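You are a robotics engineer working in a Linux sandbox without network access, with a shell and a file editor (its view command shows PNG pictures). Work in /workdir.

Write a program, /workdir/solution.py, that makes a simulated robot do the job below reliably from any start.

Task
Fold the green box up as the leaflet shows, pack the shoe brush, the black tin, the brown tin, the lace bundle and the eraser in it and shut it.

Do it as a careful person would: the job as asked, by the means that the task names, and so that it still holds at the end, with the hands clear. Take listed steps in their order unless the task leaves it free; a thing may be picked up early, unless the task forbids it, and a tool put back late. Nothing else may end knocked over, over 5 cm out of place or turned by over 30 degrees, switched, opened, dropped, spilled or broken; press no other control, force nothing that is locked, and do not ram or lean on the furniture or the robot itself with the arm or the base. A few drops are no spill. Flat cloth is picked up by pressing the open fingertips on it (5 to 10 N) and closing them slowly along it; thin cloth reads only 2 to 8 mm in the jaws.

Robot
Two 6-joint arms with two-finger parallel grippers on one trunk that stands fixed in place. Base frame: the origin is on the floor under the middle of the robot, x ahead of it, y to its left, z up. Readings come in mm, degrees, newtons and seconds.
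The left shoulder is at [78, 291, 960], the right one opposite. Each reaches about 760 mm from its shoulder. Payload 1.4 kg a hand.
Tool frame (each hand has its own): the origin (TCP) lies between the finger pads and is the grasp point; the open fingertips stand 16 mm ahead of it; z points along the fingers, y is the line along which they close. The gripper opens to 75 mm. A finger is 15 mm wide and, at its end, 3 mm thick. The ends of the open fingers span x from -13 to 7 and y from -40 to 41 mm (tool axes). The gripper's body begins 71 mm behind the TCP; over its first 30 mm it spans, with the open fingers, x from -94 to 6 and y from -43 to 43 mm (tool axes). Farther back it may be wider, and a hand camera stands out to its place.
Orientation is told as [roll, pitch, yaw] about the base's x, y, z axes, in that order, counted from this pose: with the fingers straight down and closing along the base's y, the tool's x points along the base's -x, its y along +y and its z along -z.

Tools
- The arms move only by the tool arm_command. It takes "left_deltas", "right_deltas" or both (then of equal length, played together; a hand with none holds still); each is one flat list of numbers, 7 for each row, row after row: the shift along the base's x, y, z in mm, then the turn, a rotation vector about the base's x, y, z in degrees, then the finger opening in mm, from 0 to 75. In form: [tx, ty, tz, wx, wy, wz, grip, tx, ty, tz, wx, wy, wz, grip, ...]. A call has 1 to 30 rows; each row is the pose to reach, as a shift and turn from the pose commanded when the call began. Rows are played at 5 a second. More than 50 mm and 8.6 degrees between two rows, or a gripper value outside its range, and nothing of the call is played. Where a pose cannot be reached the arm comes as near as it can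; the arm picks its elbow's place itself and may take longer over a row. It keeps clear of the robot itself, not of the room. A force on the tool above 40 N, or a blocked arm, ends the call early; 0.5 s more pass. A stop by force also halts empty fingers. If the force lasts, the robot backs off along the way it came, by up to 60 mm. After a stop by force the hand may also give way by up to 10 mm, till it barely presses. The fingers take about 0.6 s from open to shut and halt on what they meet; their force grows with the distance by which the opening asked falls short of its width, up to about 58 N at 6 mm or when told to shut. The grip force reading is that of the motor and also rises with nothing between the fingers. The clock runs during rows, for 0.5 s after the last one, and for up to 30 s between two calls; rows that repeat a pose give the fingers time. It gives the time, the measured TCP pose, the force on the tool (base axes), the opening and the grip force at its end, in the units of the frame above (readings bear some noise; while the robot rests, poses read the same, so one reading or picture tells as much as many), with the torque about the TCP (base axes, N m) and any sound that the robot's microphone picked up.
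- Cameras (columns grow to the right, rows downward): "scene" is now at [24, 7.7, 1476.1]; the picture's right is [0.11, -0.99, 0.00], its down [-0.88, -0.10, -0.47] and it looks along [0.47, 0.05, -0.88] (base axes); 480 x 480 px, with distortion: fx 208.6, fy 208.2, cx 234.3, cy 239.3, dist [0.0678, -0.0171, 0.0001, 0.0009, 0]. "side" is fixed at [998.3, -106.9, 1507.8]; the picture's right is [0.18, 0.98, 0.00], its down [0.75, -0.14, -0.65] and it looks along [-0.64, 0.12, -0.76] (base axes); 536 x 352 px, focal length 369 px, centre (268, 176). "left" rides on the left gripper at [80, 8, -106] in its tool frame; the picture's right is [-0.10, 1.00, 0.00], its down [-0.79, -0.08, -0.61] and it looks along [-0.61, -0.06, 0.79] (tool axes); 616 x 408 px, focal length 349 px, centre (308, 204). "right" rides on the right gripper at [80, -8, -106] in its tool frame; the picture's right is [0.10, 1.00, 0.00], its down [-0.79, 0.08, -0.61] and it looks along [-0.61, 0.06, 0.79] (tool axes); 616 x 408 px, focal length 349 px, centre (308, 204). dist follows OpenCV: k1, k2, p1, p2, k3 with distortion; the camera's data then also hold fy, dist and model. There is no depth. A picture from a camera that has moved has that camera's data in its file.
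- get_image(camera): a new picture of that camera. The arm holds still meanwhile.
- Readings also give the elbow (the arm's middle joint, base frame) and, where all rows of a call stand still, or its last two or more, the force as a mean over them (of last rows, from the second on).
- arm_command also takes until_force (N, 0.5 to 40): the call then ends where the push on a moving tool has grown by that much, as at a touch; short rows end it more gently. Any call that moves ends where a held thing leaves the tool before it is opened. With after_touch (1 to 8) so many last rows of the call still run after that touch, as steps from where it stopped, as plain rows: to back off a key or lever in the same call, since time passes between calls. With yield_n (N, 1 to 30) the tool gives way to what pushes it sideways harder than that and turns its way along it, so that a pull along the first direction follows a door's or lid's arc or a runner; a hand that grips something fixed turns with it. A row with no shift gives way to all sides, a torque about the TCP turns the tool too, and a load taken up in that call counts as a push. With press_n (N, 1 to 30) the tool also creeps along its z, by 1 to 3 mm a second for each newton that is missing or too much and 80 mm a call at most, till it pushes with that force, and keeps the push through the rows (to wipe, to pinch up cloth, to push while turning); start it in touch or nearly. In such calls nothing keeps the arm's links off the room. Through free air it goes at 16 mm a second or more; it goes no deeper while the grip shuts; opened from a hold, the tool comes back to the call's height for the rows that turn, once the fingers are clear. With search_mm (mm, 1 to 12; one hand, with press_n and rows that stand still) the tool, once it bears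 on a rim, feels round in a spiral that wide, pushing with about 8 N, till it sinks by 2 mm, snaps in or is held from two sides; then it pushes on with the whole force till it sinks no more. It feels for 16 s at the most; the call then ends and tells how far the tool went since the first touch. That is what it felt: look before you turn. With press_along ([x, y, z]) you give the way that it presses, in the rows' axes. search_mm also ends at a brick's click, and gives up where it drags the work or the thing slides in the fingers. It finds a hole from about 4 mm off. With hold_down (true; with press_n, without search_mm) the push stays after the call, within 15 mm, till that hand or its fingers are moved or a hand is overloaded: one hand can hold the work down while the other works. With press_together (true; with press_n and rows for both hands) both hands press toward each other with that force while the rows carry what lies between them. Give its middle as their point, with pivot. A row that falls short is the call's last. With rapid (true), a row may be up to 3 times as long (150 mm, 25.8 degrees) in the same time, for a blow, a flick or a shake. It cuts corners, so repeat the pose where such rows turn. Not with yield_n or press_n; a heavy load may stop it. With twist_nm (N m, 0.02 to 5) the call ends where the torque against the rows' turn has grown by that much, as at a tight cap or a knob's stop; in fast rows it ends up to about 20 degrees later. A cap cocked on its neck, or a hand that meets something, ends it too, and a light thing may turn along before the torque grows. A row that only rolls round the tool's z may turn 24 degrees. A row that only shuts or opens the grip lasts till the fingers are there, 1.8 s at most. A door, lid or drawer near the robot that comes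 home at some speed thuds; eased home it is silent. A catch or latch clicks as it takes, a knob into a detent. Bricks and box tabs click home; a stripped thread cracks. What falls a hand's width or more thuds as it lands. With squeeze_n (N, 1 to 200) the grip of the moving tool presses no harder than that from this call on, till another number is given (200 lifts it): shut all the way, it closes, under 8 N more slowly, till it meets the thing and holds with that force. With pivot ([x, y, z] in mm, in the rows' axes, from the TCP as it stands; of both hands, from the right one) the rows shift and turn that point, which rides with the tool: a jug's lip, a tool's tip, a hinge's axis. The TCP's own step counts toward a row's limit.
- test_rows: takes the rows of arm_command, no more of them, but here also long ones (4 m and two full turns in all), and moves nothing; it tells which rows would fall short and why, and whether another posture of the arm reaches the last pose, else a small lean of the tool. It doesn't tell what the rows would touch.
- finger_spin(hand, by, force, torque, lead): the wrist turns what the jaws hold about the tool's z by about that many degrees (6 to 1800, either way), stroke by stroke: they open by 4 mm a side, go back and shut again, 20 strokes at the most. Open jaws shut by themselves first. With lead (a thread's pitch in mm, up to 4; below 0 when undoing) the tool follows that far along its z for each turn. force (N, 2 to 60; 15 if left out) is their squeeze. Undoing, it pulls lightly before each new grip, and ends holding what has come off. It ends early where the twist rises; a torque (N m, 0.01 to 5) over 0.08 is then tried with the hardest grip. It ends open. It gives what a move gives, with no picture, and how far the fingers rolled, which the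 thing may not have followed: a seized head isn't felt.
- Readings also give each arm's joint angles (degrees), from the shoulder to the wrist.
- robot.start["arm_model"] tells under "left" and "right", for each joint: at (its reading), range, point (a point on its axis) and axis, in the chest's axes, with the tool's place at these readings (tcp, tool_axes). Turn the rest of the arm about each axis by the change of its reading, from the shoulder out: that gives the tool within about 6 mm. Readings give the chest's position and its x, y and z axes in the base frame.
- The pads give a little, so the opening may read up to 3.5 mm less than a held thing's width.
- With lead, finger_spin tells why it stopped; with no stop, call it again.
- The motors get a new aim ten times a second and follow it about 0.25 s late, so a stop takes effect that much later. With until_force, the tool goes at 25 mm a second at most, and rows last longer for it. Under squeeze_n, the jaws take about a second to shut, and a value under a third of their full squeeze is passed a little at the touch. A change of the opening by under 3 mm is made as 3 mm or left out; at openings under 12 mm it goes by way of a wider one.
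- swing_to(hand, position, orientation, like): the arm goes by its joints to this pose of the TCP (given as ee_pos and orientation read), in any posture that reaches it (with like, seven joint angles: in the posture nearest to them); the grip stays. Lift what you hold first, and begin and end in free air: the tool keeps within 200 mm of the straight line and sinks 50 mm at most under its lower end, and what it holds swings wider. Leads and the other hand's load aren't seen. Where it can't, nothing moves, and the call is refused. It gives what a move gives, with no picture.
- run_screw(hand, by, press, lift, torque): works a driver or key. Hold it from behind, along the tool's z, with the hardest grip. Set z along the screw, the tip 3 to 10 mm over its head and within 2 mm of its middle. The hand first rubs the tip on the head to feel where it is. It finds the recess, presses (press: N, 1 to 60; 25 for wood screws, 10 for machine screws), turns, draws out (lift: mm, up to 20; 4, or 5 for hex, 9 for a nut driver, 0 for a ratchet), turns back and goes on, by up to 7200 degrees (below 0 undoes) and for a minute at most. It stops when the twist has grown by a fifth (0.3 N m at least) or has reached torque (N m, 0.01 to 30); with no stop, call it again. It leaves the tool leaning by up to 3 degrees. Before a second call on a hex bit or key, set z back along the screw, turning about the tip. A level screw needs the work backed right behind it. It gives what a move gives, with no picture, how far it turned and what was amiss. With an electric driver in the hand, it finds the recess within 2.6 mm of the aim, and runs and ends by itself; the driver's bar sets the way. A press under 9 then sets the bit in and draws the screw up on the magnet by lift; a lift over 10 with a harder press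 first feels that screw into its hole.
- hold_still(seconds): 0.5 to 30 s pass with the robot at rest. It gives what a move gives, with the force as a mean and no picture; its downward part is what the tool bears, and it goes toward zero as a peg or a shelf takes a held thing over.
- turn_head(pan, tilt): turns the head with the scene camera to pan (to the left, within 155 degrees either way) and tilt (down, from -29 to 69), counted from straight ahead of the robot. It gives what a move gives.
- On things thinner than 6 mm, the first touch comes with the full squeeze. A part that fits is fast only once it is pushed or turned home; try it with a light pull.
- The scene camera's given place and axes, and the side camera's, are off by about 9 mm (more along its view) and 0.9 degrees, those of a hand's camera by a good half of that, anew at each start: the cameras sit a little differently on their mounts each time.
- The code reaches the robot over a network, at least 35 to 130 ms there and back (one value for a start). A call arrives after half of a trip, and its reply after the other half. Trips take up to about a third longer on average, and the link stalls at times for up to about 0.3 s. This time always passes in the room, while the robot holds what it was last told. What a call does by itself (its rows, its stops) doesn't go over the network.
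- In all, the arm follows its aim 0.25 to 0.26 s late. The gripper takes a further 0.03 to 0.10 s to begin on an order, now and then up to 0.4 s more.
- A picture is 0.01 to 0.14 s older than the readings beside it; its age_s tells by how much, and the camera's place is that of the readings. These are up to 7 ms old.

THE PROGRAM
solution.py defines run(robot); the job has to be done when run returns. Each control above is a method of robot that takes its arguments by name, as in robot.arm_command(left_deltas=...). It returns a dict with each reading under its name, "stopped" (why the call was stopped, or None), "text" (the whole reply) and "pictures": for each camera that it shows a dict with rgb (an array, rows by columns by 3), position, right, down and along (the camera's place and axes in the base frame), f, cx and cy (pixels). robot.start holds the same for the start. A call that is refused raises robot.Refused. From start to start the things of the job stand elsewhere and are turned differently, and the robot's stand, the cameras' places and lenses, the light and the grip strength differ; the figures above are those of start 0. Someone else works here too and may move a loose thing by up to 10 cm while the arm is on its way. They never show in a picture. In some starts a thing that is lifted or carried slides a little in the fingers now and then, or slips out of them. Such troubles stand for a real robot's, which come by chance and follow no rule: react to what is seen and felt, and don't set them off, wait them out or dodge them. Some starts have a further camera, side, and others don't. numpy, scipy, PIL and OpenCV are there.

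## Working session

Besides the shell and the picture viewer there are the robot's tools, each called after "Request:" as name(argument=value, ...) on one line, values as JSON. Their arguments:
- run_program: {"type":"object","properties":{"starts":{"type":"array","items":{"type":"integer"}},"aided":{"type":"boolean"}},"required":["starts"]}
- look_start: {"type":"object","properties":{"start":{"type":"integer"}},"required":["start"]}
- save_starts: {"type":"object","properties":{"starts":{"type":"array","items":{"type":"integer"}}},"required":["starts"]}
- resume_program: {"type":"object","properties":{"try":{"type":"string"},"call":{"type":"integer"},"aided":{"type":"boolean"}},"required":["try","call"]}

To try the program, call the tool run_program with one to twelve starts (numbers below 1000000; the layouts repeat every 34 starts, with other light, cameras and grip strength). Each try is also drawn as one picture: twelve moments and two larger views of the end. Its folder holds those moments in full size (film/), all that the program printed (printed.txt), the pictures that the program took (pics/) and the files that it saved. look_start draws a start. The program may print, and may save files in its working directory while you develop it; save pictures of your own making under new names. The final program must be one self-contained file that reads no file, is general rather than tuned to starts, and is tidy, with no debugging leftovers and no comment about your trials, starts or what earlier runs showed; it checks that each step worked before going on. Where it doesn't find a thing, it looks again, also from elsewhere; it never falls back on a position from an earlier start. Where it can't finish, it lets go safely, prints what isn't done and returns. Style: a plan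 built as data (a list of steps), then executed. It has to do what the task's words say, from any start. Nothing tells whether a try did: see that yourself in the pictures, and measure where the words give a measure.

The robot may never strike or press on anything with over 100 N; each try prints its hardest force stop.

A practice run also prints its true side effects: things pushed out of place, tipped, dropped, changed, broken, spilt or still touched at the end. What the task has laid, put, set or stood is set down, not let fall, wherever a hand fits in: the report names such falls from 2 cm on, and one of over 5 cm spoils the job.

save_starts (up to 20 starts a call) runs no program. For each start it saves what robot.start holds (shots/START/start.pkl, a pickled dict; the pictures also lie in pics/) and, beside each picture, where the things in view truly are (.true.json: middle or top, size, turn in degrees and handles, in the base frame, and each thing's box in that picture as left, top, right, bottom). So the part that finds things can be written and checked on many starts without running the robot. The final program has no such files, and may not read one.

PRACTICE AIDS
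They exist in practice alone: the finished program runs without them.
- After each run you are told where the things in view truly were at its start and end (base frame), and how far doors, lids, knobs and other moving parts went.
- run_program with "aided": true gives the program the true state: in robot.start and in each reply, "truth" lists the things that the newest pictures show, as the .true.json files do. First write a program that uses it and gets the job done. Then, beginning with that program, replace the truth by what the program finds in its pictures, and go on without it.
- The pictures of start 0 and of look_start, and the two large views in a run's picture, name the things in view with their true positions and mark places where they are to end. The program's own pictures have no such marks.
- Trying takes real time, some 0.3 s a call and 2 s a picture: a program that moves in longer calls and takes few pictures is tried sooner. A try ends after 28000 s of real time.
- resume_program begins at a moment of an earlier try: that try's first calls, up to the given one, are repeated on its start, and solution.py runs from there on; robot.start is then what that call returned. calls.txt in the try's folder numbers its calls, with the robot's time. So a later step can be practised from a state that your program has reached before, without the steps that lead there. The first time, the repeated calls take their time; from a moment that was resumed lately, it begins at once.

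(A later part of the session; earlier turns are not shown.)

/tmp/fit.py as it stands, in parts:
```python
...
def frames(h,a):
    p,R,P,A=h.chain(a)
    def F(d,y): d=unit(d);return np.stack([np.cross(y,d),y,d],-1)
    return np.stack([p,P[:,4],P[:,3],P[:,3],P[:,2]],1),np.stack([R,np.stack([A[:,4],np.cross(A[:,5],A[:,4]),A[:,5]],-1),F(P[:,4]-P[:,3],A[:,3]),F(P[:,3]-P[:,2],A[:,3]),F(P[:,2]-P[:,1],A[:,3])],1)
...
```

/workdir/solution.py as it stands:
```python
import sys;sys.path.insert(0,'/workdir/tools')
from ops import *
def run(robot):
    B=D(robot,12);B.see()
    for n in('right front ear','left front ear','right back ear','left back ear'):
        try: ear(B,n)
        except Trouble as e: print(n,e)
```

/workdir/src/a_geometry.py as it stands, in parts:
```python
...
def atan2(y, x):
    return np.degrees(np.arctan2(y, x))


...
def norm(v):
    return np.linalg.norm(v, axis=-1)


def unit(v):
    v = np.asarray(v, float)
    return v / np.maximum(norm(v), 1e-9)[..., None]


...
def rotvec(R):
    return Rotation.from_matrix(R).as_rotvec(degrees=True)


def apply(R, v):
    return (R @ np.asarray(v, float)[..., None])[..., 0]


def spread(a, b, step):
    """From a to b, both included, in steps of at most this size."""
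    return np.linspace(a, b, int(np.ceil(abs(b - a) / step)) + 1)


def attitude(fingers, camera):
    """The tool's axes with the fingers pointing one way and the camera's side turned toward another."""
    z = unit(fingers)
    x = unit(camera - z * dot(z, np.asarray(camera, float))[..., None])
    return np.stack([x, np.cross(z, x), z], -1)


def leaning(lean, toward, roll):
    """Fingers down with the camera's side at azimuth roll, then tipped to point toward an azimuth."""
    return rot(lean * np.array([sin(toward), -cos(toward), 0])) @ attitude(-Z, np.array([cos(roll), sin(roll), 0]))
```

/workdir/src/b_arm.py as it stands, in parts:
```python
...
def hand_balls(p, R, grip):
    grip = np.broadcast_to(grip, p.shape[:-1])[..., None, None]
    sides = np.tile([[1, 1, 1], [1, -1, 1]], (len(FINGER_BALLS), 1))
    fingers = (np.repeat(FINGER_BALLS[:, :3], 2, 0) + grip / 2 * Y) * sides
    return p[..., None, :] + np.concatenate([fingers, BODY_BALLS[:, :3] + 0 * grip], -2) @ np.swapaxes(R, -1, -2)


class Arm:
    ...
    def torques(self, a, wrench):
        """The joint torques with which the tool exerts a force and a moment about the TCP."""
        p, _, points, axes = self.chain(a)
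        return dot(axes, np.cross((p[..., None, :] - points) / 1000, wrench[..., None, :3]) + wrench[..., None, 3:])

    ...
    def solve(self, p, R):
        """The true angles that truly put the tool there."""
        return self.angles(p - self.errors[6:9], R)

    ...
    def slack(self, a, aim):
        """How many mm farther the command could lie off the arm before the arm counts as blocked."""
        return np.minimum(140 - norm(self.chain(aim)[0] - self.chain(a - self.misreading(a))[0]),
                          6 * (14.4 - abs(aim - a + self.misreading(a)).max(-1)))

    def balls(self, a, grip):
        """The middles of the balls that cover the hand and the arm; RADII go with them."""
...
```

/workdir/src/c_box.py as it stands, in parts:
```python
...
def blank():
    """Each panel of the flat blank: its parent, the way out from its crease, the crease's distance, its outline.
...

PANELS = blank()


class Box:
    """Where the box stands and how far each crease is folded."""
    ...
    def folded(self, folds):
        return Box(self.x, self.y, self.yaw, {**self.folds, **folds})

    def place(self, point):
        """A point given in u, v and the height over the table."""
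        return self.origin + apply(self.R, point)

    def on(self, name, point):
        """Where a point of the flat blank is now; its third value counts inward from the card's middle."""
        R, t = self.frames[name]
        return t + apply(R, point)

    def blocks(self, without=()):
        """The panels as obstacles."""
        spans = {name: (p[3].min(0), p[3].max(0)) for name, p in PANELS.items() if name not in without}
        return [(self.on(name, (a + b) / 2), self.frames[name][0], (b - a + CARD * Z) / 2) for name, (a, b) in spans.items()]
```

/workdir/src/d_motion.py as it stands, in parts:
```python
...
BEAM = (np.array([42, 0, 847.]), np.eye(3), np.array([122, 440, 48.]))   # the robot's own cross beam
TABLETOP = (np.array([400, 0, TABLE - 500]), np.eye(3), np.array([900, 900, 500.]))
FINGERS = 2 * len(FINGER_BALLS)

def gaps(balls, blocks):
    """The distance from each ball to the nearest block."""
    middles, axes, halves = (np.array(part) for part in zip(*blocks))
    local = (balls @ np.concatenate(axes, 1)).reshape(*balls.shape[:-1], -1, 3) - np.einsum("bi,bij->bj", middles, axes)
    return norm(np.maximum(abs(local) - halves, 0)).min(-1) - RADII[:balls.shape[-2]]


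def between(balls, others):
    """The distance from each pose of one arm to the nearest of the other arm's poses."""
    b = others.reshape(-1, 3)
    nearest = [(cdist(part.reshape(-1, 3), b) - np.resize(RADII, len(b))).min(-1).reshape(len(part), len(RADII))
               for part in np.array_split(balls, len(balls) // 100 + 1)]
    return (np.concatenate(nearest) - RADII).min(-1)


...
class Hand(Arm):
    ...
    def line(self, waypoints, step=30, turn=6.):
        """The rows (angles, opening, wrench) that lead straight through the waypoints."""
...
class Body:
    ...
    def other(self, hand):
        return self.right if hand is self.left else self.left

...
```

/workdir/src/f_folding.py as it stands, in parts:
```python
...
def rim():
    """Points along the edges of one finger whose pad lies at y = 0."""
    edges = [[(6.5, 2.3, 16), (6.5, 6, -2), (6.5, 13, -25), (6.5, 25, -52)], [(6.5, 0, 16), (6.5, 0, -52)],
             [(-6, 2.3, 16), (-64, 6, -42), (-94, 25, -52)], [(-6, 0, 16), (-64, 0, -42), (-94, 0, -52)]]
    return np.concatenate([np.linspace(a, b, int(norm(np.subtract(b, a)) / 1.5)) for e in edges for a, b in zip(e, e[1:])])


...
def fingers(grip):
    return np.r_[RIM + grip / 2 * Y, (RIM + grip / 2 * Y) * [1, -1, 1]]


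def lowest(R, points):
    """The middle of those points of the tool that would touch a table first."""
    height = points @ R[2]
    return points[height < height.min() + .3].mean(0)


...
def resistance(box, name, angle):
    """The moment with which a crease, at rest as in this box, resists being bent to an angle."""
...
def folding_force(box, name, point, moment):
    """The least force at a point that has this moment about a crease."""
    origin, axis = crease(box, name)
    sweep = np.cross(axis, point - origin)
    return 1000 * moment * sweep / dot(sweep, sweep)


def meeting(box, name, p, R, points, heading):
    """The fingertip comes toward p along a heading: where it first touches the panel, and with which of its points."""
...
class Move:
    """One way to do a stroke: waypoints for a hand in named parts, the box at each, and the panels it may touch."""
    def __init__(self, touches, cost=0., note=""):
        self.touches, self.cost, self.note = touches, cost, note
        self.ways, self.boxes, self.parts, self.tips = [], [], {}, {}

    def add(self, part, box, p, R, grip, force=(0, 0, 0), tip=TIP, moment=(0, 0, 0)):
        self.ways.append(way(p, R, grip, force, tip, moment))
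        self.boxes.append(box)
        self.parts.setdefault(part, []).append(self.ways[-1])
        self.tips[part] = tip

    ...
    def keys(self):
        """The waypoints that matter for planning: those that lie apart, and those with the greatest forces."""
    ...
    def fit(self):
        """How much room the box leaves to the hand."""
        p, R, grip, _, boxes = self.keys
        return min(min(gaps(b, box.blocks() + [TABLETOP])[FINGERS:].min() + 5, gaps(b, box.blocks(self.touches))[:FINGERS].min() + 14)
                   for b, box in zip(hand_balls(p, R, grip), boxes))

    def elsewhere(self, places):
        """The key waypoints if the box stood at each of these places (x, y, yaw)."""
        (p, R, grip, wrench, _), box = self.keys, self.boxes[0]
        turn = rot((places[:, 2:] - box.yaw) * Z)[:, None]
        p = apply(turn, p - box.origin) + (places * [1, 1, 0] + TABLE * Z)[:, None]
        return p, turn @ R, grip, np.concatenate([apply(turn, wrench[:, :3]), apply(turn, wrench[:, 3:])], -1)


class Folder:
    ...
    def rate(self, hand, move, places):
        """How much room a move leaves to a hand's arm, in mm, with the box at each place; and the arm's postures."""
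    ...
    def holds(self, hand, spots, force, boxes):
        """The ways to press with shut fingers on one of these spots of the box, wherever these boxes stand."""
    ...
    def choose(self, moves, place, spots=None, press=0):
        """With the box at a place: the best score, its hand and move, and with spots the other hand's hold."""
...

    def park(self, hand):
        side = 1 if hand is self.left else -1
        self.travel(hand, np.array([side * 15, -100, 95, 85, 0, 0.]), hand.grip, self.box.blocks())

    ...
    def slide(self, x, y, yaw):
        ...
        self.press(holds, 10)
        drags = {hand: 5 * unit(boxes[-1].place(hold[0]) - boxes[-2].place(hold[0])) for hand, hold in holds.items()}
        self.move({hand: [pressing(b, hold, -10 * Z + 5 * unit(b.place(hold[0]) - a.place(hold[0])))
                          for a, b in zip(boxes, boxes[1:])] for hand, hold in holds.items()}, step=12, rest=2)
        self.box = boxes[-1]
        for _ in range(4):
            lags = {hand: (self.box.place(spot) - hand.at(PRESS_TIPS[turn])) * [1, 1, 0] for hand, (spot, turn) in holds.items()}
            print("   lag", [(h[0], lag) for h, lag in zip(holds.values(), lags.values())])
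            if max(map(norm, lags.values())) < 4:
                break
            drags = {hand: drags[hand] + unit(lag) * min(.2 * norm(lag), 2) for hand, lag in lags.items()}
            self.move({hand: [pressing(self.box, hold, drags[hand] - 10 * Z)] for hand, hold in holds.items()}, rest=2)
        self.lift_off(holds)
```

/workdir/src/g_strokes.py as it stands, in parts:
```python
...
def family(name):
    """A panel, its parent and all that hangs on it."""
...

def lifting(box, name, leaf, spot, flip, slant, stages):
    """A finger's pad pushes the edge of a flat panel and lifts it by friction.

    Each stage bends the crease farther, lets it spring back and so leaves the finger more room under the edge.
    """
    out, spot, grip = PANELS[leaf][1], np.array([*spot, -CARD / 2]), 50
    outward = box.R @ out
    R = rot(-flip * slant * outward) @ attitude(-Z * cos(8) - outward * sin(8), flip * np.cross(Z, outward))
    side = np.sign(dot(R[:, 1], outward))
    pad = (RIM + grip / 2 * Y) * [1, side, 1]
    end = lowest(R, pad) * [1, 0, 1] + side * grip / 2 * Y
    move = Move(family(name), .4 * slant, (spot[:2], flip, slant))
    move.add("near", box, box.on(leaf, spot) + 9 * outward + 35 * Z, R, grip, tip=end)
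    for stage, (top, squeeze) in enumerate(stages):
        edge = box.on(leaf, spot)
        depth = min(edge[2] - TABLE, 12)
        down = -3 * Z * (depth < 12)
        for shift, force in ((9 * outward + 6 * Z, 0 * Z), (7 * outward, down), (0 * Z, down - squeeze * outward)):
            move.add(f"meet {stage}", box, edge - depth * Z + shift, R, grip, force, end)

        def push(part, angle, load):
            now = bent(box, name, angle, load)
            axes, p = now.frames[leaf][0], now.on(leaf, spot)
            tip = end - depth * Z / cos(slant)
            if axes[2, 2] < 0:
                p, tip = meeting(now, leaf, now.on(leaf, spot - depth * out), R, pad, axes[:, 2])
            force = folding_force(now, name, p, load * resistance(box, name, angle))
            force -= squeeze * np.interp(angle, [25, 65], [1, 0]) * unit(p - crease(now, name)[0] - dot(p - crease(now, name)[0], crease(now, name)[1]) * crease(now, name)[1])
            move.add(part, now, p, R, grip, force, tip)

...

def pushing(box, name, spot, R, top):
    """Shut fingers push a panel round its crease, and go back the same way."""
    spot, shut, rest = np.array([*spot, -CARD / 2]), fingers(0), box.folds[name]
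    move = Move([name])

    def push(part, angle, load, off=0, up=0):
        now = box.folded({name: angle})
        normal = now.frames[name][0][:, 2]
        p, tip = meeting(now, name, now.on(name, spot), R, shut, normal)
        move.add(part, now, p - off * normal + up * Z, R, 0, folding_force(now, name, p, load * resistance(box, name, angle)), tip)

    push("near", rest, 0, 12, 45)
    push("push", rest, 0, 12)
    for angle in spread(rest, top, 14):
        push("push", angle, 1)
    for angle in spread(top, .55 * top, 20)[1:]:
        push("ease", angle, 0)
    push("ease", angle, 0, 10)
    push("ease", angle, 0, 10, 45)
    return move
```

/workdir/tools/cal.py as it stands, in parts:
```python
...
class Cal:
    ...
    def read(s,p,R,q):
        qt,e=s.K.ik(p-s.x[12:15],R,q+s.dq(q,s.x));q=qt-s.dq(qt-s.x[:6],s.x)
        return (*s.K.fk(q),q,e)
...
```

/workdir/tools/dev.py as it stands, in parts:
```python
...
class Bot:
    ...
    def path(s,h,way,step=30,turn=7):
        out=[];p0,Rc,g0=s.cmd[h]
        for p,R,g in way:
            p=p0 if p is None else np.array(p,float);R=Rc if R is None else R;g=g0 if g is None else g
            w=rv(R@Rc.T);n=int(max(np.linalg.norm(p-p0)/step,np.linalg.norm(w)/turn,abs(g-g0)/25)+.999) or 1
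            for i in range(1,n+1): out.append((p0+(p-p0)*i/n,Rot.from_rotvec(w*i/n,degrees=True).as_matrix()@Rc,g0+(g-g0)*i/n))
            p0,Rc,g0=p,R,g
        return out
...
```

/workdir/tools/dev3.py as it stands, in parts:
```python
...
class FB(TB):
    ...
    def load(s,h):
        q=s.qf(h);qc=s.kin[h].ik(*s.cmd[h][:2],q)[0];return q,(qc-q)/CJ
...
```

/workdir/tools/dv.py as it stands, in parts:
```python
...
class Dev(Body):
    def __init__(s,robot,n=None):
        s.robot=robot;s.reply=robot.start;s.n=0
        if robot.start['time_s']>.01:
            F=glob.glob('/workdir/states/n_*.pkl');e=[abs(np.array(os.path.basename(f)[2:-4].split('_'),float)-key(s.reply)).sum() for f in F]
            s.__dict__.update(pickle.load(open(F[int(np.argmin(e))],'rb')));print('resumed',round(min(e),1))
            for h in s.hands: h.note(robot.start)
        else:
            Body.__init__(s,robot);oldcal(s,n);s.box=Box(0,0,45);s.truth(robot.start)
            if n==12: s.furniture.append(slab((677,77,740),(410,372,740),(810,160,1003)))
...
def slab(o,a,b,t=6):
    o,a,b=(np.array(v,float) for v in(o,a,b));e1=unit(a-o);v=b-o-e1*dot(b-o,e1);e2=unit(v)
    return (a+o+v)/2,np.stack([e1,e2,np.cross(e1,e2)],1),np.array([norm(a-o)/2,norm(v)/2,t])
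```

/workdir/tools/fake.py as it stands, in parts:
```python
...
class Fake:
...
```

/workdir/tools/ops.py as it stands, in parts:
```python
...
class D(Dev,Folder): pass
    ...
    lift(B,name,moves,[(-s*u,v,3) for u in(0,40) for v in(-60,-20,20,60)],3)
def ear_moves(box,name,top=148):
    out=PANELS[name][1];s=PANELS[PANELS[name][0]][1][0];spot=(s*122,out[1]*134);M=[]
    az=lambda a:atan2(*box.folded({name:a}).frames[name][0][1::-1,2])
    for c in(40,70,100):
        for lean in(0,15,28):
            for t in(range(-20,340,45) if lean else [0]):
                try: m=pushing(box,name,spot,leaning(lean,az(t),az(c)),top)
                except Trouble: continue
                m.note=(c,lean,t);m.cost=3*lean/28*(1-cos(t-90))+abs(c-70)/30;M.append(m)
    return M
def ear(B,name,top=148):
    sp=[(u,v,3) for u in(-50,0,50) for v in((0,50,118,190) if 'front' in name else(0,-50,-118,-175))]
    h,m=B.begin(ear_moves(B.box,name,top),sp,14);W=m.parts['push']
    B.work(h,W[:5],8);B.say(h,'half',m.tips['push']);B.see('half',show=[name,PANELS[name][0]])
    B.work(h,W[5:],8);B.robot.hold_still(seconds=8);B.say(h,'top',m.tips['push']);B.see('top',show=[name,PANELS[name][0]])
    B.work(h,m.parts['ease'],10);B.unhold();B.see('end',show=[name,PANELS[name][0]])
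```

View /workdir/v/a.png

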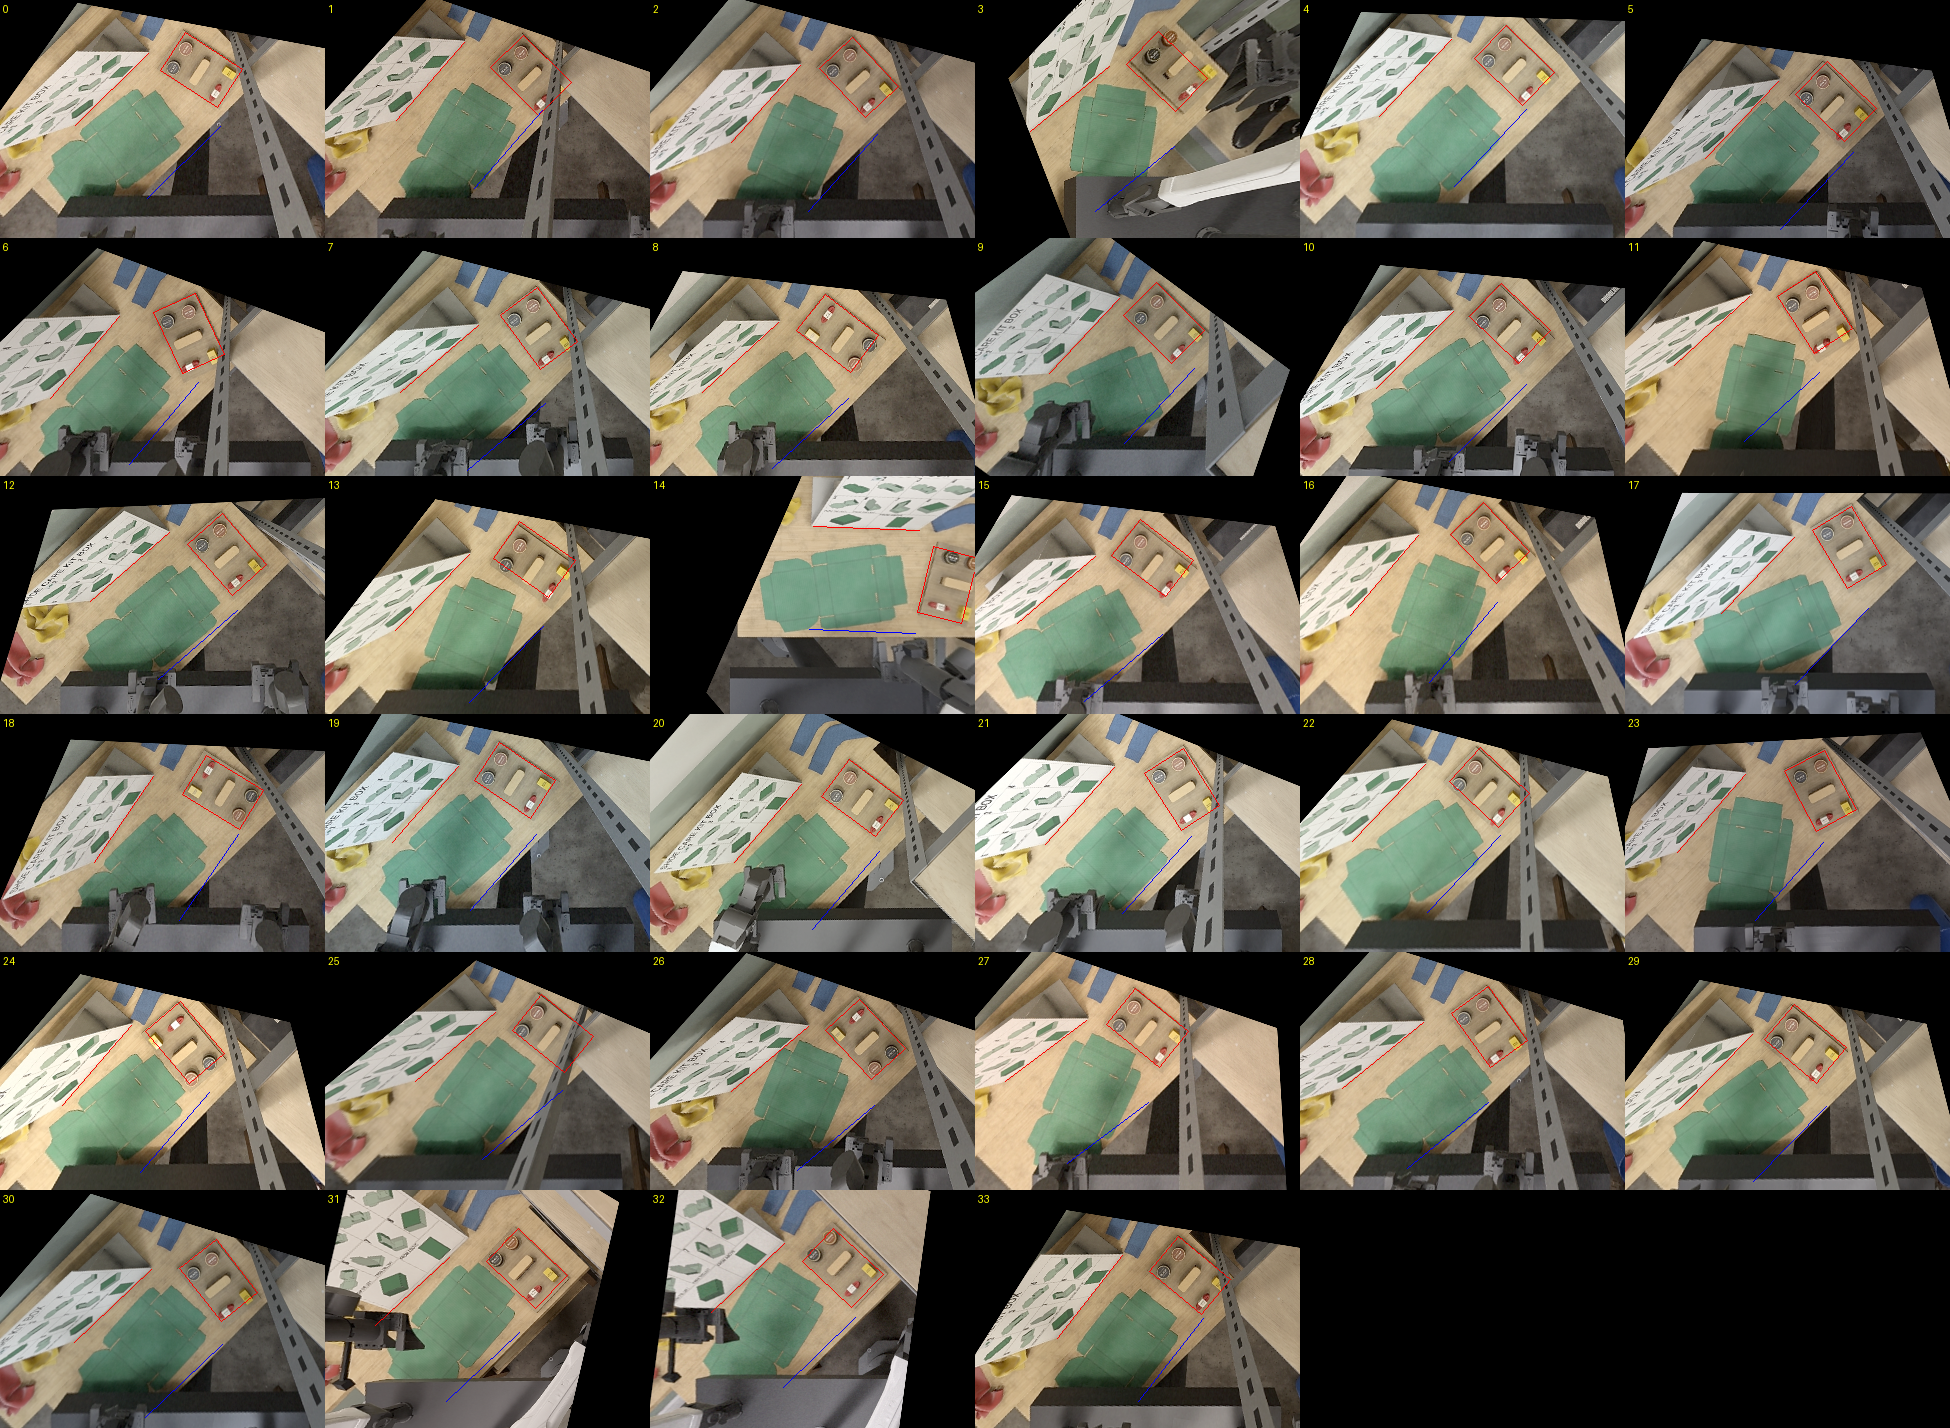

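```bash
cd /workdir; python3 - <<'E'
s=open('src/d_motion.py').read()
s=s.replace('''TABLETOP =''','''COLUMN = (np.array([0, 0, 700.]), np.eye(3), np.array([85, 85, 100.]))
TABLETOP =''')
a=s.index('def gaps');b=s.index('def between')
s=s[:a]+'''def distances(points, blocks):
    """The distance from each point to the nearest block."""
    middles, axes, halves = (np.array(part) for part in zip(*blocks))
    local = (points @ np.concatenate(axes, 1)).reshape(*points.shape[:-1], len(blocks), 3) - np.einsum("bi,bij->bj", middles, axes)
    return norm(np.maximum(abs(local) - halves, 0)).min(-1)


def gaps(balls, blocks):
    return distances(balls, blocks) - RADII[:balls.shape[-2]]


'''+s[b:]
open('src/d_motion.py','w').write(s)
s=open('src/c_box.py').read()
s=s.replace('''    def blocks(self''','''    def rim(self):
        """Points along the edges of all panels."""
        return np.concatenate([self.on(name, points) for name, points in EDGES.items()])

    def carried(self, points, places):
        """Where these points would be if the box stood at each of the places (x, y, yaw)."""
        turn = rot((places[:, 2:] - self.yaw) * Z)
        return (points - self.origin) @ turn.swapaxes(1, 2) + (places * [1, 1, 0] + TABLE * Z)[:, None]

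    def blocks(self''')
s=s.replace('''PANELS = blank()
''','''PANELS = blank()
EDGES = {name: np.concatenate([np.linspace(a, b, int(norm(b - a) / 40) + 1, endpoint=False)
                               for a, b in zip(p[3], np.roll(p[3], -1, 0))]) for name, p in PANELS.items()}
''')
open('src/c_box.py','w').write(s)
s=open('src/f_folding.py').read()
s=s.replace('''        p = apply(turn, p - box.origin) + (places * [1, 1, 0] + TABLE * Z)[:, None]
        return p, turn @ R,''','''        return box.carried(p, places), turn @ R,''')
s=s.replace('''    def park(self''','''    def space(self, boxes, places):
        """How far the box in these shapes stays from everything else, and within the table, at each place."""
        box = boxes[0]
        free = distances(box.carried(np.concatenate([b.rim() for b in boxes]), places), self.furniture + [COLUMN]).min(1)
        inward, edge = self.table_edge
        return np.minimum(free, places[:, :2] @ inward - edge - 70)

    def places(self, box):
        """The places to which the box can be slid in a straight line."""
        here = np.array([box.x, box.y, box.yaw])
        grid = here + np.mgrid[-150:151:15, -210:211:15, -60:61:5].reshape(3, -1).T
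        least = min(self.space([box], here[None])[0] - 1, 8)
        for share, needed in ((1, 12), (.5, least), (.25, least), (.75, least)):
            grid = grid[np.concatenate([self.space([box], here + share * (part - here)) for part in np.array_split(grid, 20)]) > needed]
        return grid

    def survey(self, moves, spots=None, press=0):
        """The best score with its place, among those to which the box can be slid."""
        box, random = self.box, np.random.default_rng(0)
        places = self.places(box)
        places = places[random.permutation(len(places))[:500]]
        effort = norm((places - [box.x, box.y, box.yaw]) * [1, 1, 3]) / 60
        room = self.space(moves[0].boxes[::6], places)
        bounds = np.min([np.max([self.rate(hand, move, places)[0] for move in moves for hand in self.hands], 0), 2 * room], 0) - effort
        best = 0, None
        for _ in range(40):
            i = bounds.argmax()
            if bounds[i] < best[0] + 2:
                break
            score = min(self.choose(moves, places[i], spots, press)[0] - effort[i], bounds[i])
            best = max(best, (score, places[i]), key=lambda pair: pair[0])
            near = np.exp(-(norm((places - places[i]) * [1, 1, 3]) / 35) ** 2)
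            bounds -= near * (bounds[i] - score + 1)
            bounds[i] = 0
        return best

    def park(self''')
s=s.replace("max(map(norm","max(map(norm")
open('src/f_folding.py','w').write(s)
s=open('src/g_strokes.py').read()
s=s.replace("spot, flip, slant, stages","spot, flip, skew, stages")
s=s.replace("R = rot(-flip * slant * outward) @ attitude(-Z * cos(8) - outward * sin(8), flip * np.cross(Z, outward))","R = attitude(-Z * cos(8) - outward * sin(8), flip * np.cross(Z, outward) * cos(skew) - outward * sin(skew))")
s=s.replace("Move(family(name), .4 * slant, (spot[:2], flip, slant))","Move(family(name), .4 * skew, (spot[:2], flip, skew))").replace(" / cos(slant)","")
s=s.replace("end = lowest(R, pad) * [1, 0, 1] + side * grip / 2 * Y","end = np.array([6.5 * (skew > 0), side * grip / 2, 16])")
open('src/g_strokes.py','w').write(s)
E
cat >> tools/dv.py <<'E'
def layout(B,n):
    l=pickle.load(open('/workdir/lay.pkl','rb'))[n];a,e=(np.r_[p,740.] for p in l['leaflet']);t=unit(e-a);nn=np.cross(t,Z)
    bx,by,bw=l['board']
    B.furniture=[BEAM,slab(a,e,a+nn*135+265*Z,2),(np.array([bx,by,740.]),rot(bw*Z),np.array([92,135,30.])),(e+t*110-nn*0,np.stack([nn,t,Z],1),np.array([65,100,40.]))]
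    B.table_edge=nn[:2],a@nn-410
E
sed -i 's/            if n==12: s.furniture.append.*/            layout(s,n)/; s/Body.__init__(s,robot);oldcal(s,n);/Body.__init__(s,robot);(n in(0,12)) and oldcal(s,n);/' tools/dv.py
cat > /tmp/m.py <<'E'
import sys,time,warnings;sys.path.insert(0,'/workdir/tools');warnings.simplefilter('ignore')
from ops import *
from fake import Fake
for n in map(int,sys.argv[1:]):
    B=D(Fake(n),n);t=time.time();b=B.box
    for name in('right','left'):
        s=PANELS[name][1][0];sp=[(-s*u,v,3) for u in(0,35,70) for v in(-70,-30,20,60)]
        for sk in((0,),(0,20)):
            moves=[lifting(B.box,name,name,(s*154.4,v),f,k,((19,10),(45,7.5),(155,5))) for v in(-84,-50,0,50,84) for f in(1,-1) for k in sk]
            r=B.choose(moves,(b.x,b.y,b.yaw),sp,18);sc,pl=B.survey(moves,sp,18)
            print(n,name,sk,(b.x,b.y,b.yaw),len(B.places(B.box)),'here',round(r[0]),'best',round(sc),pl,round(time.time()-t))
        B.box=B.box.folded({name:82})
E
python3 /tmp/m.py 5 7 27 > /tmp/l.txt & python3 /tmp/m.py 30 8 20; wait; cat /tmp/l.txt
```

```text
30 right (0,) (315.0, 129.0, 47.0) 162 here 24 best 29 [300. 129.  47.] 3
30 right (0, 20) (315.0, 129.0, 47.0) 162 here 24 best 29 [300. 129.  47.] 6
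30 left (0,) (315.0, 129.0, 47.0) 168 here 0 best 12 [285. 174.  72.] 10
30 left (0, 20) (315.0, 129.0, 47.0) 168 here 0 best 12 [285. 174.  72.] 14
8 right (0,) (257.0, 241.0, 38.0) 933 here 20 best 26 [242. 226.  58.] 5
8 right (0, 20) (257.0, 241.0, 38.0) 933 here 20 best 26 [242. 226.  58.] 12
8 left (0,) (257.0, 241.0, 38.0) 613 here 0 best 0 None 16
8 left (0, 20) (257.0, 241.0, 38.0) 613 here 0 best 0 None 21
20 right (0,) (303.0, 166.0, 43.0) 45 here 20 best 28 [303. 136.  53.] 3
20 right (0, 20) (303.0, 166.0, 43.0) 45 here 20 best 28 [303. 136.  53.] 6
20 left (0,) (303.0, 166.0, 43.0) 90 here 0 best 14 [333. 166.  68.] 9
20 left (0, 20) (303.0, 166.0, 43.0) 90 here 0 best 14 [333. 166.  68.] 14
5 right (0,) (292.0, 162.0, 47.0) 8 here 2 best 15 [277. 147.  52.] 2
5 right (0, 20) (292.0, 162.0, 47.0) 8 here 2 best 15 [277. 147.  52.] 5
5 left (0,) (292.0, 162.0, 47.0) 19 here 0 best 0 None 7
5 left (0, 20) (292.0, 162.0, 47.0) 19 here 0 best 0 None 10
7 right (0,) (278.0, 148.0, 39.0) 112 here 23 best 25 [278. 133.  44.] 3
7 right (0, 20) (278.0, 148.0, 39.0) 112 here 23 best 25 [278. 133.  44.] 7
7 left (0,) (278.0, 148.0, 39.0) 98 here 0 best 4 [293. 148.  64.] 10
7 left (0, 20) (278.0, 148.0, 39.0) 98 here 0 best 4 [293. 148.  64.] 14
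27 right (0,) (357.0, 279.0, 64.0) 1648 here 24 best 29 [342. 279.  64.] 4
27 right (0, 20) (357.0, 279.0, 64.0) 1648 here 24 best 29 [342. 279.  64.] 10
27 left (0,) (357.0, 279.0, 64.0) 1605 here 0 best 3 [297. 219.  69.] 15
27 left (0, 20) (357.0, 279.0, 64.0) 1605 here 0 best 3 [297. 219.  69.] 24
```

```bash
cd /workdir; cat > tools/why.py <<'E'
from dv import *
def explain(B,moves,place,spots=None,press=0,n=4):
    pl=np.array([place],float);rows=[]
    for m in moves:
        for h in B.hands:
            p,R,g,w=m.elsewhere(pl);a=h.solve(p,R)[0];w=w[0]
            if h.room(a).min()<-30: continue
            aim=h.aim(a,h.torques(a,w));bl=h.balls(a,g);ba=h.balls(aim,g)
            c=dict(room=3*h.room(a).min(),raim=3*h.room(aim).min(),slack=3*h.slack(a,aim).min()+8,beam=gaps(bl,[BEAM]).min()-5,baim=gaps(ba,[BEAM]).min()+5,furn=gaps(bl,B.furniture[1:]).min()-5,fit=m.fit)
            rows.append((min(c.values())-m.cost,h,m,c,bl,ba,p[0],w,a))
    for sc,h,m,c,bl,ba,p,w,a in sorted(rows,key=lambda r:-r[0])[:n]:
        J=np.minimum(a-h.low,h.high-a).min(0).argmin()+1
        print(h.name[0],m.note,round(sc),' '.join(f'{k}={v:.0f}' for k,v in c.items() if v<30),f'J{J}',end=' ')
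        if spots is not None and sc>-10:
            f=w[:,:3]*[1,1,0];bx=[Box(*place,b.folds) for b in m.keys[4]]
            room,balls,spot,turn=B.holds(B.other(h),spots,-press*Z-.7*f[norm(f).argmax()],bx[::2])
            if not len(room): print('no holds');continue
            tw=75-100*abs(np.cross((p-bx[0].place(spot)[:,None])/1000,f)[...,2]+w[:,5]).max(1)
            d=[between(balls[:,k],t)-10 for k,t in enumerate((bl,ba,ba))];al=np.min([room,tw,*d],0);i=al.argmax()
            print('holds',len(room),spot[i][:2],'room',round(room[i]),'twist',round(tw[i]),'apart',[round(x[i]) for x in d],end='')
        print()
E
cat > /tmp/m.py <<'E'
import sys,time,warnings;sys.path.insert(0,'/workdir/tools');warnings.simplefilter('ignore')
from ops import *
from fake import Fake
for n,pls in((27,[(330,230,45),(330,230,60),(360,200,35),(380,200,20)]),(8,[(290,200,45),(290,200,60)]),(5,[(290,170,47),(290,190,58)])):
    B=D(Fake(n),n);B.box=B.box.folded({'right':82});name='left';s=-1
    sp=[(-s*u,v,3) for u in(0,35,70) for v in(-70,-30,20,60)]
    moves=[lifting(B.box,name,name,(s*154.4,v),f,k,((19,10),(45,7.5),(155,5))) for v in(-84,-50,0) for f in(1,-1) for k in (0,20)]
    for pl in pls: print(n,pl,B.space([B.box],np.array([pl],float)));explain(B,moves,pl,sp,18,3)
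E
python3 /tmp/m.py
```

```text
27 (330, 230, 45) [9.]
l (array([-154.4,  -50. ]), -1, 20) 22 fit=30 J4 no holds
l (array([-154.4,  -84. ]), -1, 0) 20 fit=20 J4 no holds
l (array([-154.4,  -84. ]), -1, 20) 12 fit=20 J4 no holds
27 (330, 230, 60) [6.]
l (array([-154.4,  -50. ]), -1, 0) 33  J4 no holds
l (array([-154.4,  -50. ]), -1, 20) 22 fit=30 J4 no holds
l (array([-154.4,  -84. ]), -1, 0) 20 fit=20 J4 no holds
27 (360, 200, 35) [0.]
l (array([-154.4,  -50. ]), -1, 0) 25 beam=25 J4 no holds
l (array([-154.4,  -50. ]), -1, 20) 22 fit=30 J4 no holds
l (array([-154.4,  -84. ]), -1, 0) 20 fit=20 J4 no holds
27 (380, 200, 20) [0.]
l (array([-154.4,  -50. ]), -1, 0) 35  J4 holds 1 [  0. -70.] room 10 twist 53 apart [-70, -66, -68]
l (array([-154.4,  -50. ]), -1, 20) 22 fit=30 J4 holds 1 [  0. -70.] room 10 twist 53 apart [-58, -72, -64]
l (array([-154.4,  -84. ]), -1, 0) 20 fit=20 J4 holds 1 [  0. -70.] room 10 twist 59 apart [-66, -68, -64]
8 (290, 200, 45) [0.]
l (array([-154.4,  -84. ]), -1, 20) 12 beam=24 fit=20 J4 holds 16 [  0. -70.] room 13 twist 59 apart [-54, -52, -56]
l (array([-154.4,  -50. ]), -1, 20) -8 beam=-0 baim=10 fit=30 J4 holds 16 [  0. -70.] room 5 twist 53 apart [-51, -54, -53]
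l (array([-154.4,  -84. ]), -1, 0) -9 beam=-9 baim=1 fit=20 J4 holds 16 [  0. -70.] room 13 twist 59 apart [-53, -44, -51]
8 (290, 200, 60) [0.]
l (array([-154.4,  -84. ]), -1, 0) 20 beam=23 furn=27 fit=20 J4 no holds
l (array([-154.4,  -50. ]), -1, 20) 15 beam=23 fit=30 J4 no holds
l (array([-154.4,  -84. ]), -1, 20) 12 furn=29 fit=20 J4 no holds
5 (290, 170, 47) [0.]
l (array([-154.4,  -84. ]), -1, 20) 12 beam=27 fit=20 J4 holds 78 [  0. -30.] room 7 twist 15 apart [-20, -12, -15]
l (array([-154.4,  -84. ]), -1, 0) -5 beam=-5 baim=5 fit=20 J4 holds 78 [  0. -30.] room 7 twist 15 apart [-16, -33, -24]
l (array([-154.4,  -50. ]), -1, 20) -6 beam=2 baim=12 fit=30 J4 holds 78 [ 0. 20.] room 10 twist -3 apart [-27, -35, -34]
5 (290, 190, 58) [0.]
l (array([-154.4,  -84. ]), -1, 0) 18 beam=18 baim=28 fit=20 J4 holds 3 [  0. -30.] room 5 twist 15 apart [-73, -69, -70]
l (array([-154.4,  -50. ]), -1, 20) 12 beam=20 fit=30 J4 holds 3 [  0. -70.] room 3 twist 53 apart [-66, -69, -66]
l (array([-154.4,  -84. ]), -1, 20) 12 fit=20 J4 holds 3 [  0. -70.] room 4 twist 59 apart [-69, -58, -60]
```

```bash
cd /workdir; sed -i 's/def explain(B,moves,place,spots=None,press=0,n=4):/def explain(B,moves,place,spots=None,press=0,n=4,hands=None):/; s/for h in B.hands:/for h in hands or B.hands:/; s/if h.room(a).min()<-30: continue/if h.room(a).min()<-130: continue/' tools/why.py; sed -i 's/sp,18,3)/sp,18,3,[B.right])/' /tmp/m.py; cat >> /tmp/m.py <<'E'
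print(B.right.low,B.right.high);m=moves[2];p,R,g,w=m.elsewhere(np.array([[330,230,45.]]));print(m.note);print(np.c_[p[0],B.right.solve(p,R)[0],w[0,:,:3]])
E
python3 /tmp/m.py
```

```text
27 (330, 230, 45) [9.]
r (array([-154.4,  -84. ]), 1, 0) 0 slack=-0 beam=13 baim=22 fit=20 J4 holds 1616 [ 35. -70.] room 9 twist 59 apart [31, 11, 25]
r (array([-154.4,  -50. ]), 1, 0) -11 room=26 raim=27 slack=8 beam=-11 baim=-2 J4 
r (array([-154.4,  -84. ]), 1, 20) -13 slack=4 beam=-5 baim=4 J6 
27 (330, 230, 60) [6.]
r (array([-154.4,  -84. ]), -1, 0) -10 room=3 raim=3 slack=-10 fit=20 J4 
r (array([-154.4,  -50. ]), -1, 0) -15 room=23 raim=24 slack=-15 J4 
r (array([-154.4,  -84. ]), -1, 20) -16 slack=-8 furn=30 fit=20 J6 
27 (360, 200, 35) [0.]
r (array([-154.4,  -84. ]), 1, 0) 17 slack=17 beam=21 fit=20 J4 holds 1734 [ 35. -30.] room 12 twist 15 apart [11, 15, 17]
r (array([-154.4,  -50. ]), 1, 0) 2 slack=27 beam=2 baim=12 J4 holds 1734 [ 35. -30.] room 10 twist 53 apart [34, 7, 16]
r (array([-154.4,  -50. ]), -1, 0) -4 room=21 raim=15 slack=-4 beam=25 J6 holds 1734 [ 35. -30.] room 17 twist 53 apart [26, 29, 38]
27 (380, 200, 20) [0.]
r (array([-154.4,  -84. ]), 1, 0) 19 beam=19 baim=30 fit=20 J4 holds 1666 [ 35. -30.] room 8 twist 15 apart [21, 10, 24]
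r (array([-154.4,  -84. ]), 1, 20) -16 beam=-8 baim=3 J4 
r (array([-154.4,  -50. ]), 1, 0) -24 room=-24 raim=-23 beam=7 baim=18 J4 
8 (290, 200, 45) [0.]
r (array([-154.4,  -84. ]), -1, 0) -16 slack=-16 beam=-9 baim=0 fit=20 J6 
r (array([-154.4,  -84. ]), 1, 0) -18 slack=6 beam=-18 baim=-8 fit=20 J4 
r (array([-154.4,  -50. ]), -1, 0) -22 slack=-12 beam=-22 baim=-12 J6 
8 (290, 200, 60) [0.]
r (array([-154.4,  -84. ]), -1, 0) -12 slack=-12 beam=23 furn=27 fit=20 J6 
r (array([-154.4,  -50. ]), -1, 0) -16 slack=-16 beam=-7 baim=3 J6 
r (array([-154.4,  -50. ]), 1, 0) -18 slack=-16 beam=-18 baim=-8 J6 
5 (290, 170, 47) [0.]
r (array([-154.4,  -84. ]), 1, 0) -18 slack=-2 beam=-18 baim=-8 fit=20 J6 
r (array([-154.4,  -84. ]), -1, 0) -19 slack=-19 beam=-5 baim=4 fit=20 J6 
r (array([-154.4,  -50. ]), -1, 0) -22 slack=-17 beam=-22 baim=-12 J6 
5 (290, 190, 58) [0.]
r (array([-154.4,  -84. ]), -1, 0) -14 slack=-14 beam=18 baim=27 fit=20 J6 
r (array([-154.4,  -50. ]), -1, 0) -18 slack=-18 beam=-11 baim=-1 J6 
r (array([-154.4,  -84. ]), 1, 0) -18 slack=-18 beam=6 baim=15 fit=20 J6 
[-148.  -178.   -11.8  -74.3  -88.  -118. ] [173.   28.  161.2 101.7  88.  118. ]
(array([-154.4,  -84. ]), -1, 0)
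[[289.8  71.  794.3  52.9 -52.   84.5  49.5  -1.1  97.8   0.    0.    0. ]
 [296.2  77.4 759.3  52.7 -46.   83.3  44.8  -1.1  97.7   7.1   7.1  -3. ]
 [296.7  77.9 769.8  52.7 -47.2  82.6  46.7  -1.1  97.7   7.4   7.4   1.5]
 [297.8  79.  776.6  52.7 -47.8  81.8  48.1  -1.1  97.6   7.9   7.9   2.1]
 [291.3  72.5 759.3  52.9 -47.2  85.5  43.7  -1.1  97.8   0.    0.   -3. ]
 [304.1  85.3 787.2  52.5 -47.4  78.2  51.2  -1.   97.5   5.3   5.3   1.7]
 [298.7  79.9 772.7  52.7 -47.1  81.6  47.6  -1.1  97.6   0.    0.    0. ]
 [299.4  80.6 766.2  52.7 -46.1  81.5  46.7  -1.1  97.6   3.3   3.3  -1.6]
 [327.4 108.6 800.8  52.  -42.1  65.1  59.1  -1.   96.9   3.2   3.2   0.9]
 [360.2 141.1 779.9  51.3 -28.8  44.8  66.   -0.9  96.3   1.3   1.3  -3.5]
 [343.6 124.4 799.9  51.6 -36.8  55.4  63.4  -0.9  96.6   0.8   0.8  -0.4]
 [312.9  94.1 797.6  52.3 -46.1  73.2  55.   -1.   97.3   0.    0.    0. ]
 [309.3  90.6 837.6  52.4 -50.8  71.6  61.3  -1.   97.3   0.    0.    0. ]]
```

```bash
cd /workdir; python3 - <<'E'
s=open('src/g_strokes.py').read()
a=s.index('def pushing')
s=s[:a]+'''def pushing(box, name, spot, first, last, top):
    """Shut fingers push a panel round its crease while the hand turns from one attitude to another, and go back."""
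    spot, shut, rest, parent = np.array([*spot, -CARD / 2]), fingers(0), box.folds[name], PANELS[name][0]
    move = Move([name])

    def push(part, angle, load, off=0, up=0):
        give = np.interp(angle, [60, 130], [88, 80]) if "ear" in name and load else box.folds[parent]
        now = box.folded({name: angle, parent: give})
        R = rot(rotvec(last @ first.T) * np.interp(angle, [45, 130], [0, 1])) @ first
        normal = now.frames[name][0][:, 2]
        p, tip = meeting(now, name, now.on(name, spot), R, shut, normal)
        move.add(part, now, p - off * normal + up * Z, R, 0, folding_force(now, name, p, load * resistance(box, name, angle)), tip)
        move.contacts.append((angle, tip))

    push("near", rest, 0, 10, 45)
    push("push", rest, 0, 10)
    for angle in spread(rest, top, 14):
        push("push", angle, 1)
    for angle in spread(top, .57 * top, 20)[1:]:
        push("ease", angle, 0)
    push("ease", angle, 0, 8)
    push("ease", angle, 0, 8, 45)
    return move


def ear_moves(box, name):
    """The fingertip has to meet an ear low down at first; higher up it would bend the side wall instead."""
    side, out = PANELS[name][:2]
    spot, moves = (PANELS[side][1][0] * 120, out[1] * 133), []

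    def pose(lean, toward, camera):
        return leaning(lean, *(atan2(*box.folded({name: a}).frames[name][0][1::-1, 2]) for a in (toward, camera)))

    firsts = [(8, 20, 20), (20, 20, 55), (22, 10, 95), (28, 60, 20), (28, -30, 20), (32, 50, 60), (32, -20, 60)]
    lasts = [(0, 0, 100), (0, 0, 140), (15, 140, 100), (20, 60, 110), (20, 200, 110), (20, 0, 130), (20, 270, 130)]
    for first, last in itertools.product(firsts, lasts):
        move = pushing(box, name, spot, pose(*first), pose(*last), 146)
        move.note, move.cost = (first, last), max(16 - tip[2] for angle, tip in move.contacts[2:] if angle < 45) / 3
        moves.append(move)
    return moves
'''
open('src/g_strokes.py','w').write(s)
s=open('src/f_folding.py').read()
a=s.index('        p, R, grip, _, boxes = self.keys');b=s.index('    def elsewhere')
s=s[:a]+'''        room = []
        for p, R, grip, _, box in zip(*self.keys):
            raised = [block for block in box.blocks(self.touches) if block[0][2] > TABLE + 5] + [BEAM]
            room += [gaps(hand_balls(p, R, grip), box.blocks() + [TABLETOP])[FINGERS:].min() + 5,
                     3 * distances(p + fingers(grip)[::3] @ R.T, raised[:-1] or [COLUMN]).min()]
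        return min(room)

'''+s[b:]
s=s.replace("self.parts, self.tips = [], [], {}, {}","self.parts, self.tips, self.contacts = [], [], {}, {}, []")
open('src/f_folding.py','w').write(s)
s=open('tools/ops.py').read()
a=s.index('def ear_moves');b=s.index('def ear(')
s=s[:a]+s[b:].replace('ear_moves(B.box,name,top)','ear_moves(B.box,name)')
open('tools/ops.py','w').write(s)
E
cat > /tmp/m.py <<'E'
import sys,time,warnings;sys.path.insert(0,'/workdir/tools');warnings.simplefilter('ignore')
from ops import *
from fake import Fake
for n in map(int,sys.argv[1:]):
    B=D(Fake(n),n);t=time.time();b=B.box=B.box.folded({'left':82,'right':82})
    for name in('right front ear','left front ear','right back ear','left back ear'):
        sp=[(u,v,3) for u in(-50,0,50) for v in((0,50,118,190) if 'front' in name else(0,-50,-118,-175))]
        moves=ear_moves(B.box,name)
        if n==12 and name=='right front ear': print([(round(m.fit),round(m.cost)) for m in moves])
        r=B.choose(moves,(b.x,b.y,b.yaw),sp,14);sc,pl=B.survey(moves,sp,14) if r[0]<15 else (0,0)
        print(n,name,(b.x,b.y,b.yaw),'here',round(r[0]),r[1] and (r[1].name,r[2].note),'best',round(sc),pl,round(time.time()-t))
        B.box=B.box.folded({name:87})
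E
python3 /tmp/m.py 12 5 > /tmp/l.txt & python3 /tmp/m.py 8 27; wait; cat /tmp/l.txt
```

```text
[(59, 5), (60, 5), (60, 5), (49, 5), (60, 5), (46, 5), (60, 5), (59, 0), (62, 0), (62, 0), (49, 0), (62, 0), (46, 0), (59, 0), (61, 0), (61, 0), (62, 0), (49, 0), (61, 0), (46, 0), (58, 0), (60, 0), (60, 0), (60, 0), (49, 0), (60, 0), (46, 0), (60, 0), (40, 1), (37, 1), (44, 1), (36, 1), (44, 1), (29, 1), (38, 1), (48, 0), (48, 0), (48, 0), (48, 0), (48, 0), (46, 0), (48, 0), (40, 0), (45, 0), (47, 0), (41, 0), (48, 0), (30, 0), (38, 0)]
12 right front ear (339.0, 81.0, 39.0) here 0 None best 0 None 2
12 left front ear (339.0, 81.0, 39.0) here 29 ('right', ((22, 10, 95), (0, 0, 100))) best 0 0 4
12 right back ear (339.0, 81.0, 39.0) here 0 None best 0 None 6
12 left back ear (339.0, 81.0, 39.0) here 0 None best 0 None 8Traceback (most recent call last):
  File "/tmp/m.py", line 10, in <module>
    r=B.choose(moves,(b.x,b.y,b.yaw),sp,14);sc,pl=B.survey(moves,sp,14) if r[0]<15 else (0,0)
                                                  ~~~~~~~~^^^^^^^^^^^^^
  File "/workdir/src/f_folding.py", line 207, in survey
    i = bounds.argmax()
ValueError: attempt to get argmax of an empty sequence
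Traceback (most recent call last):
  File "/tmp/m.py", line 10, in <module>
    r=B.choose(moves,(b.x,b.y,b.yaw),sp,14);sc,pl=B.survey(moves,sp,14) if r[0]<15 else (0,0)
                                                  ~~~~~~~~^^^^^^^^^^^^^
  File "/workdir/src/f_folding.py", line 207, in survey
    i = bounds.argmax()
ValueError: attempt to get argmax of an empty sequence
```

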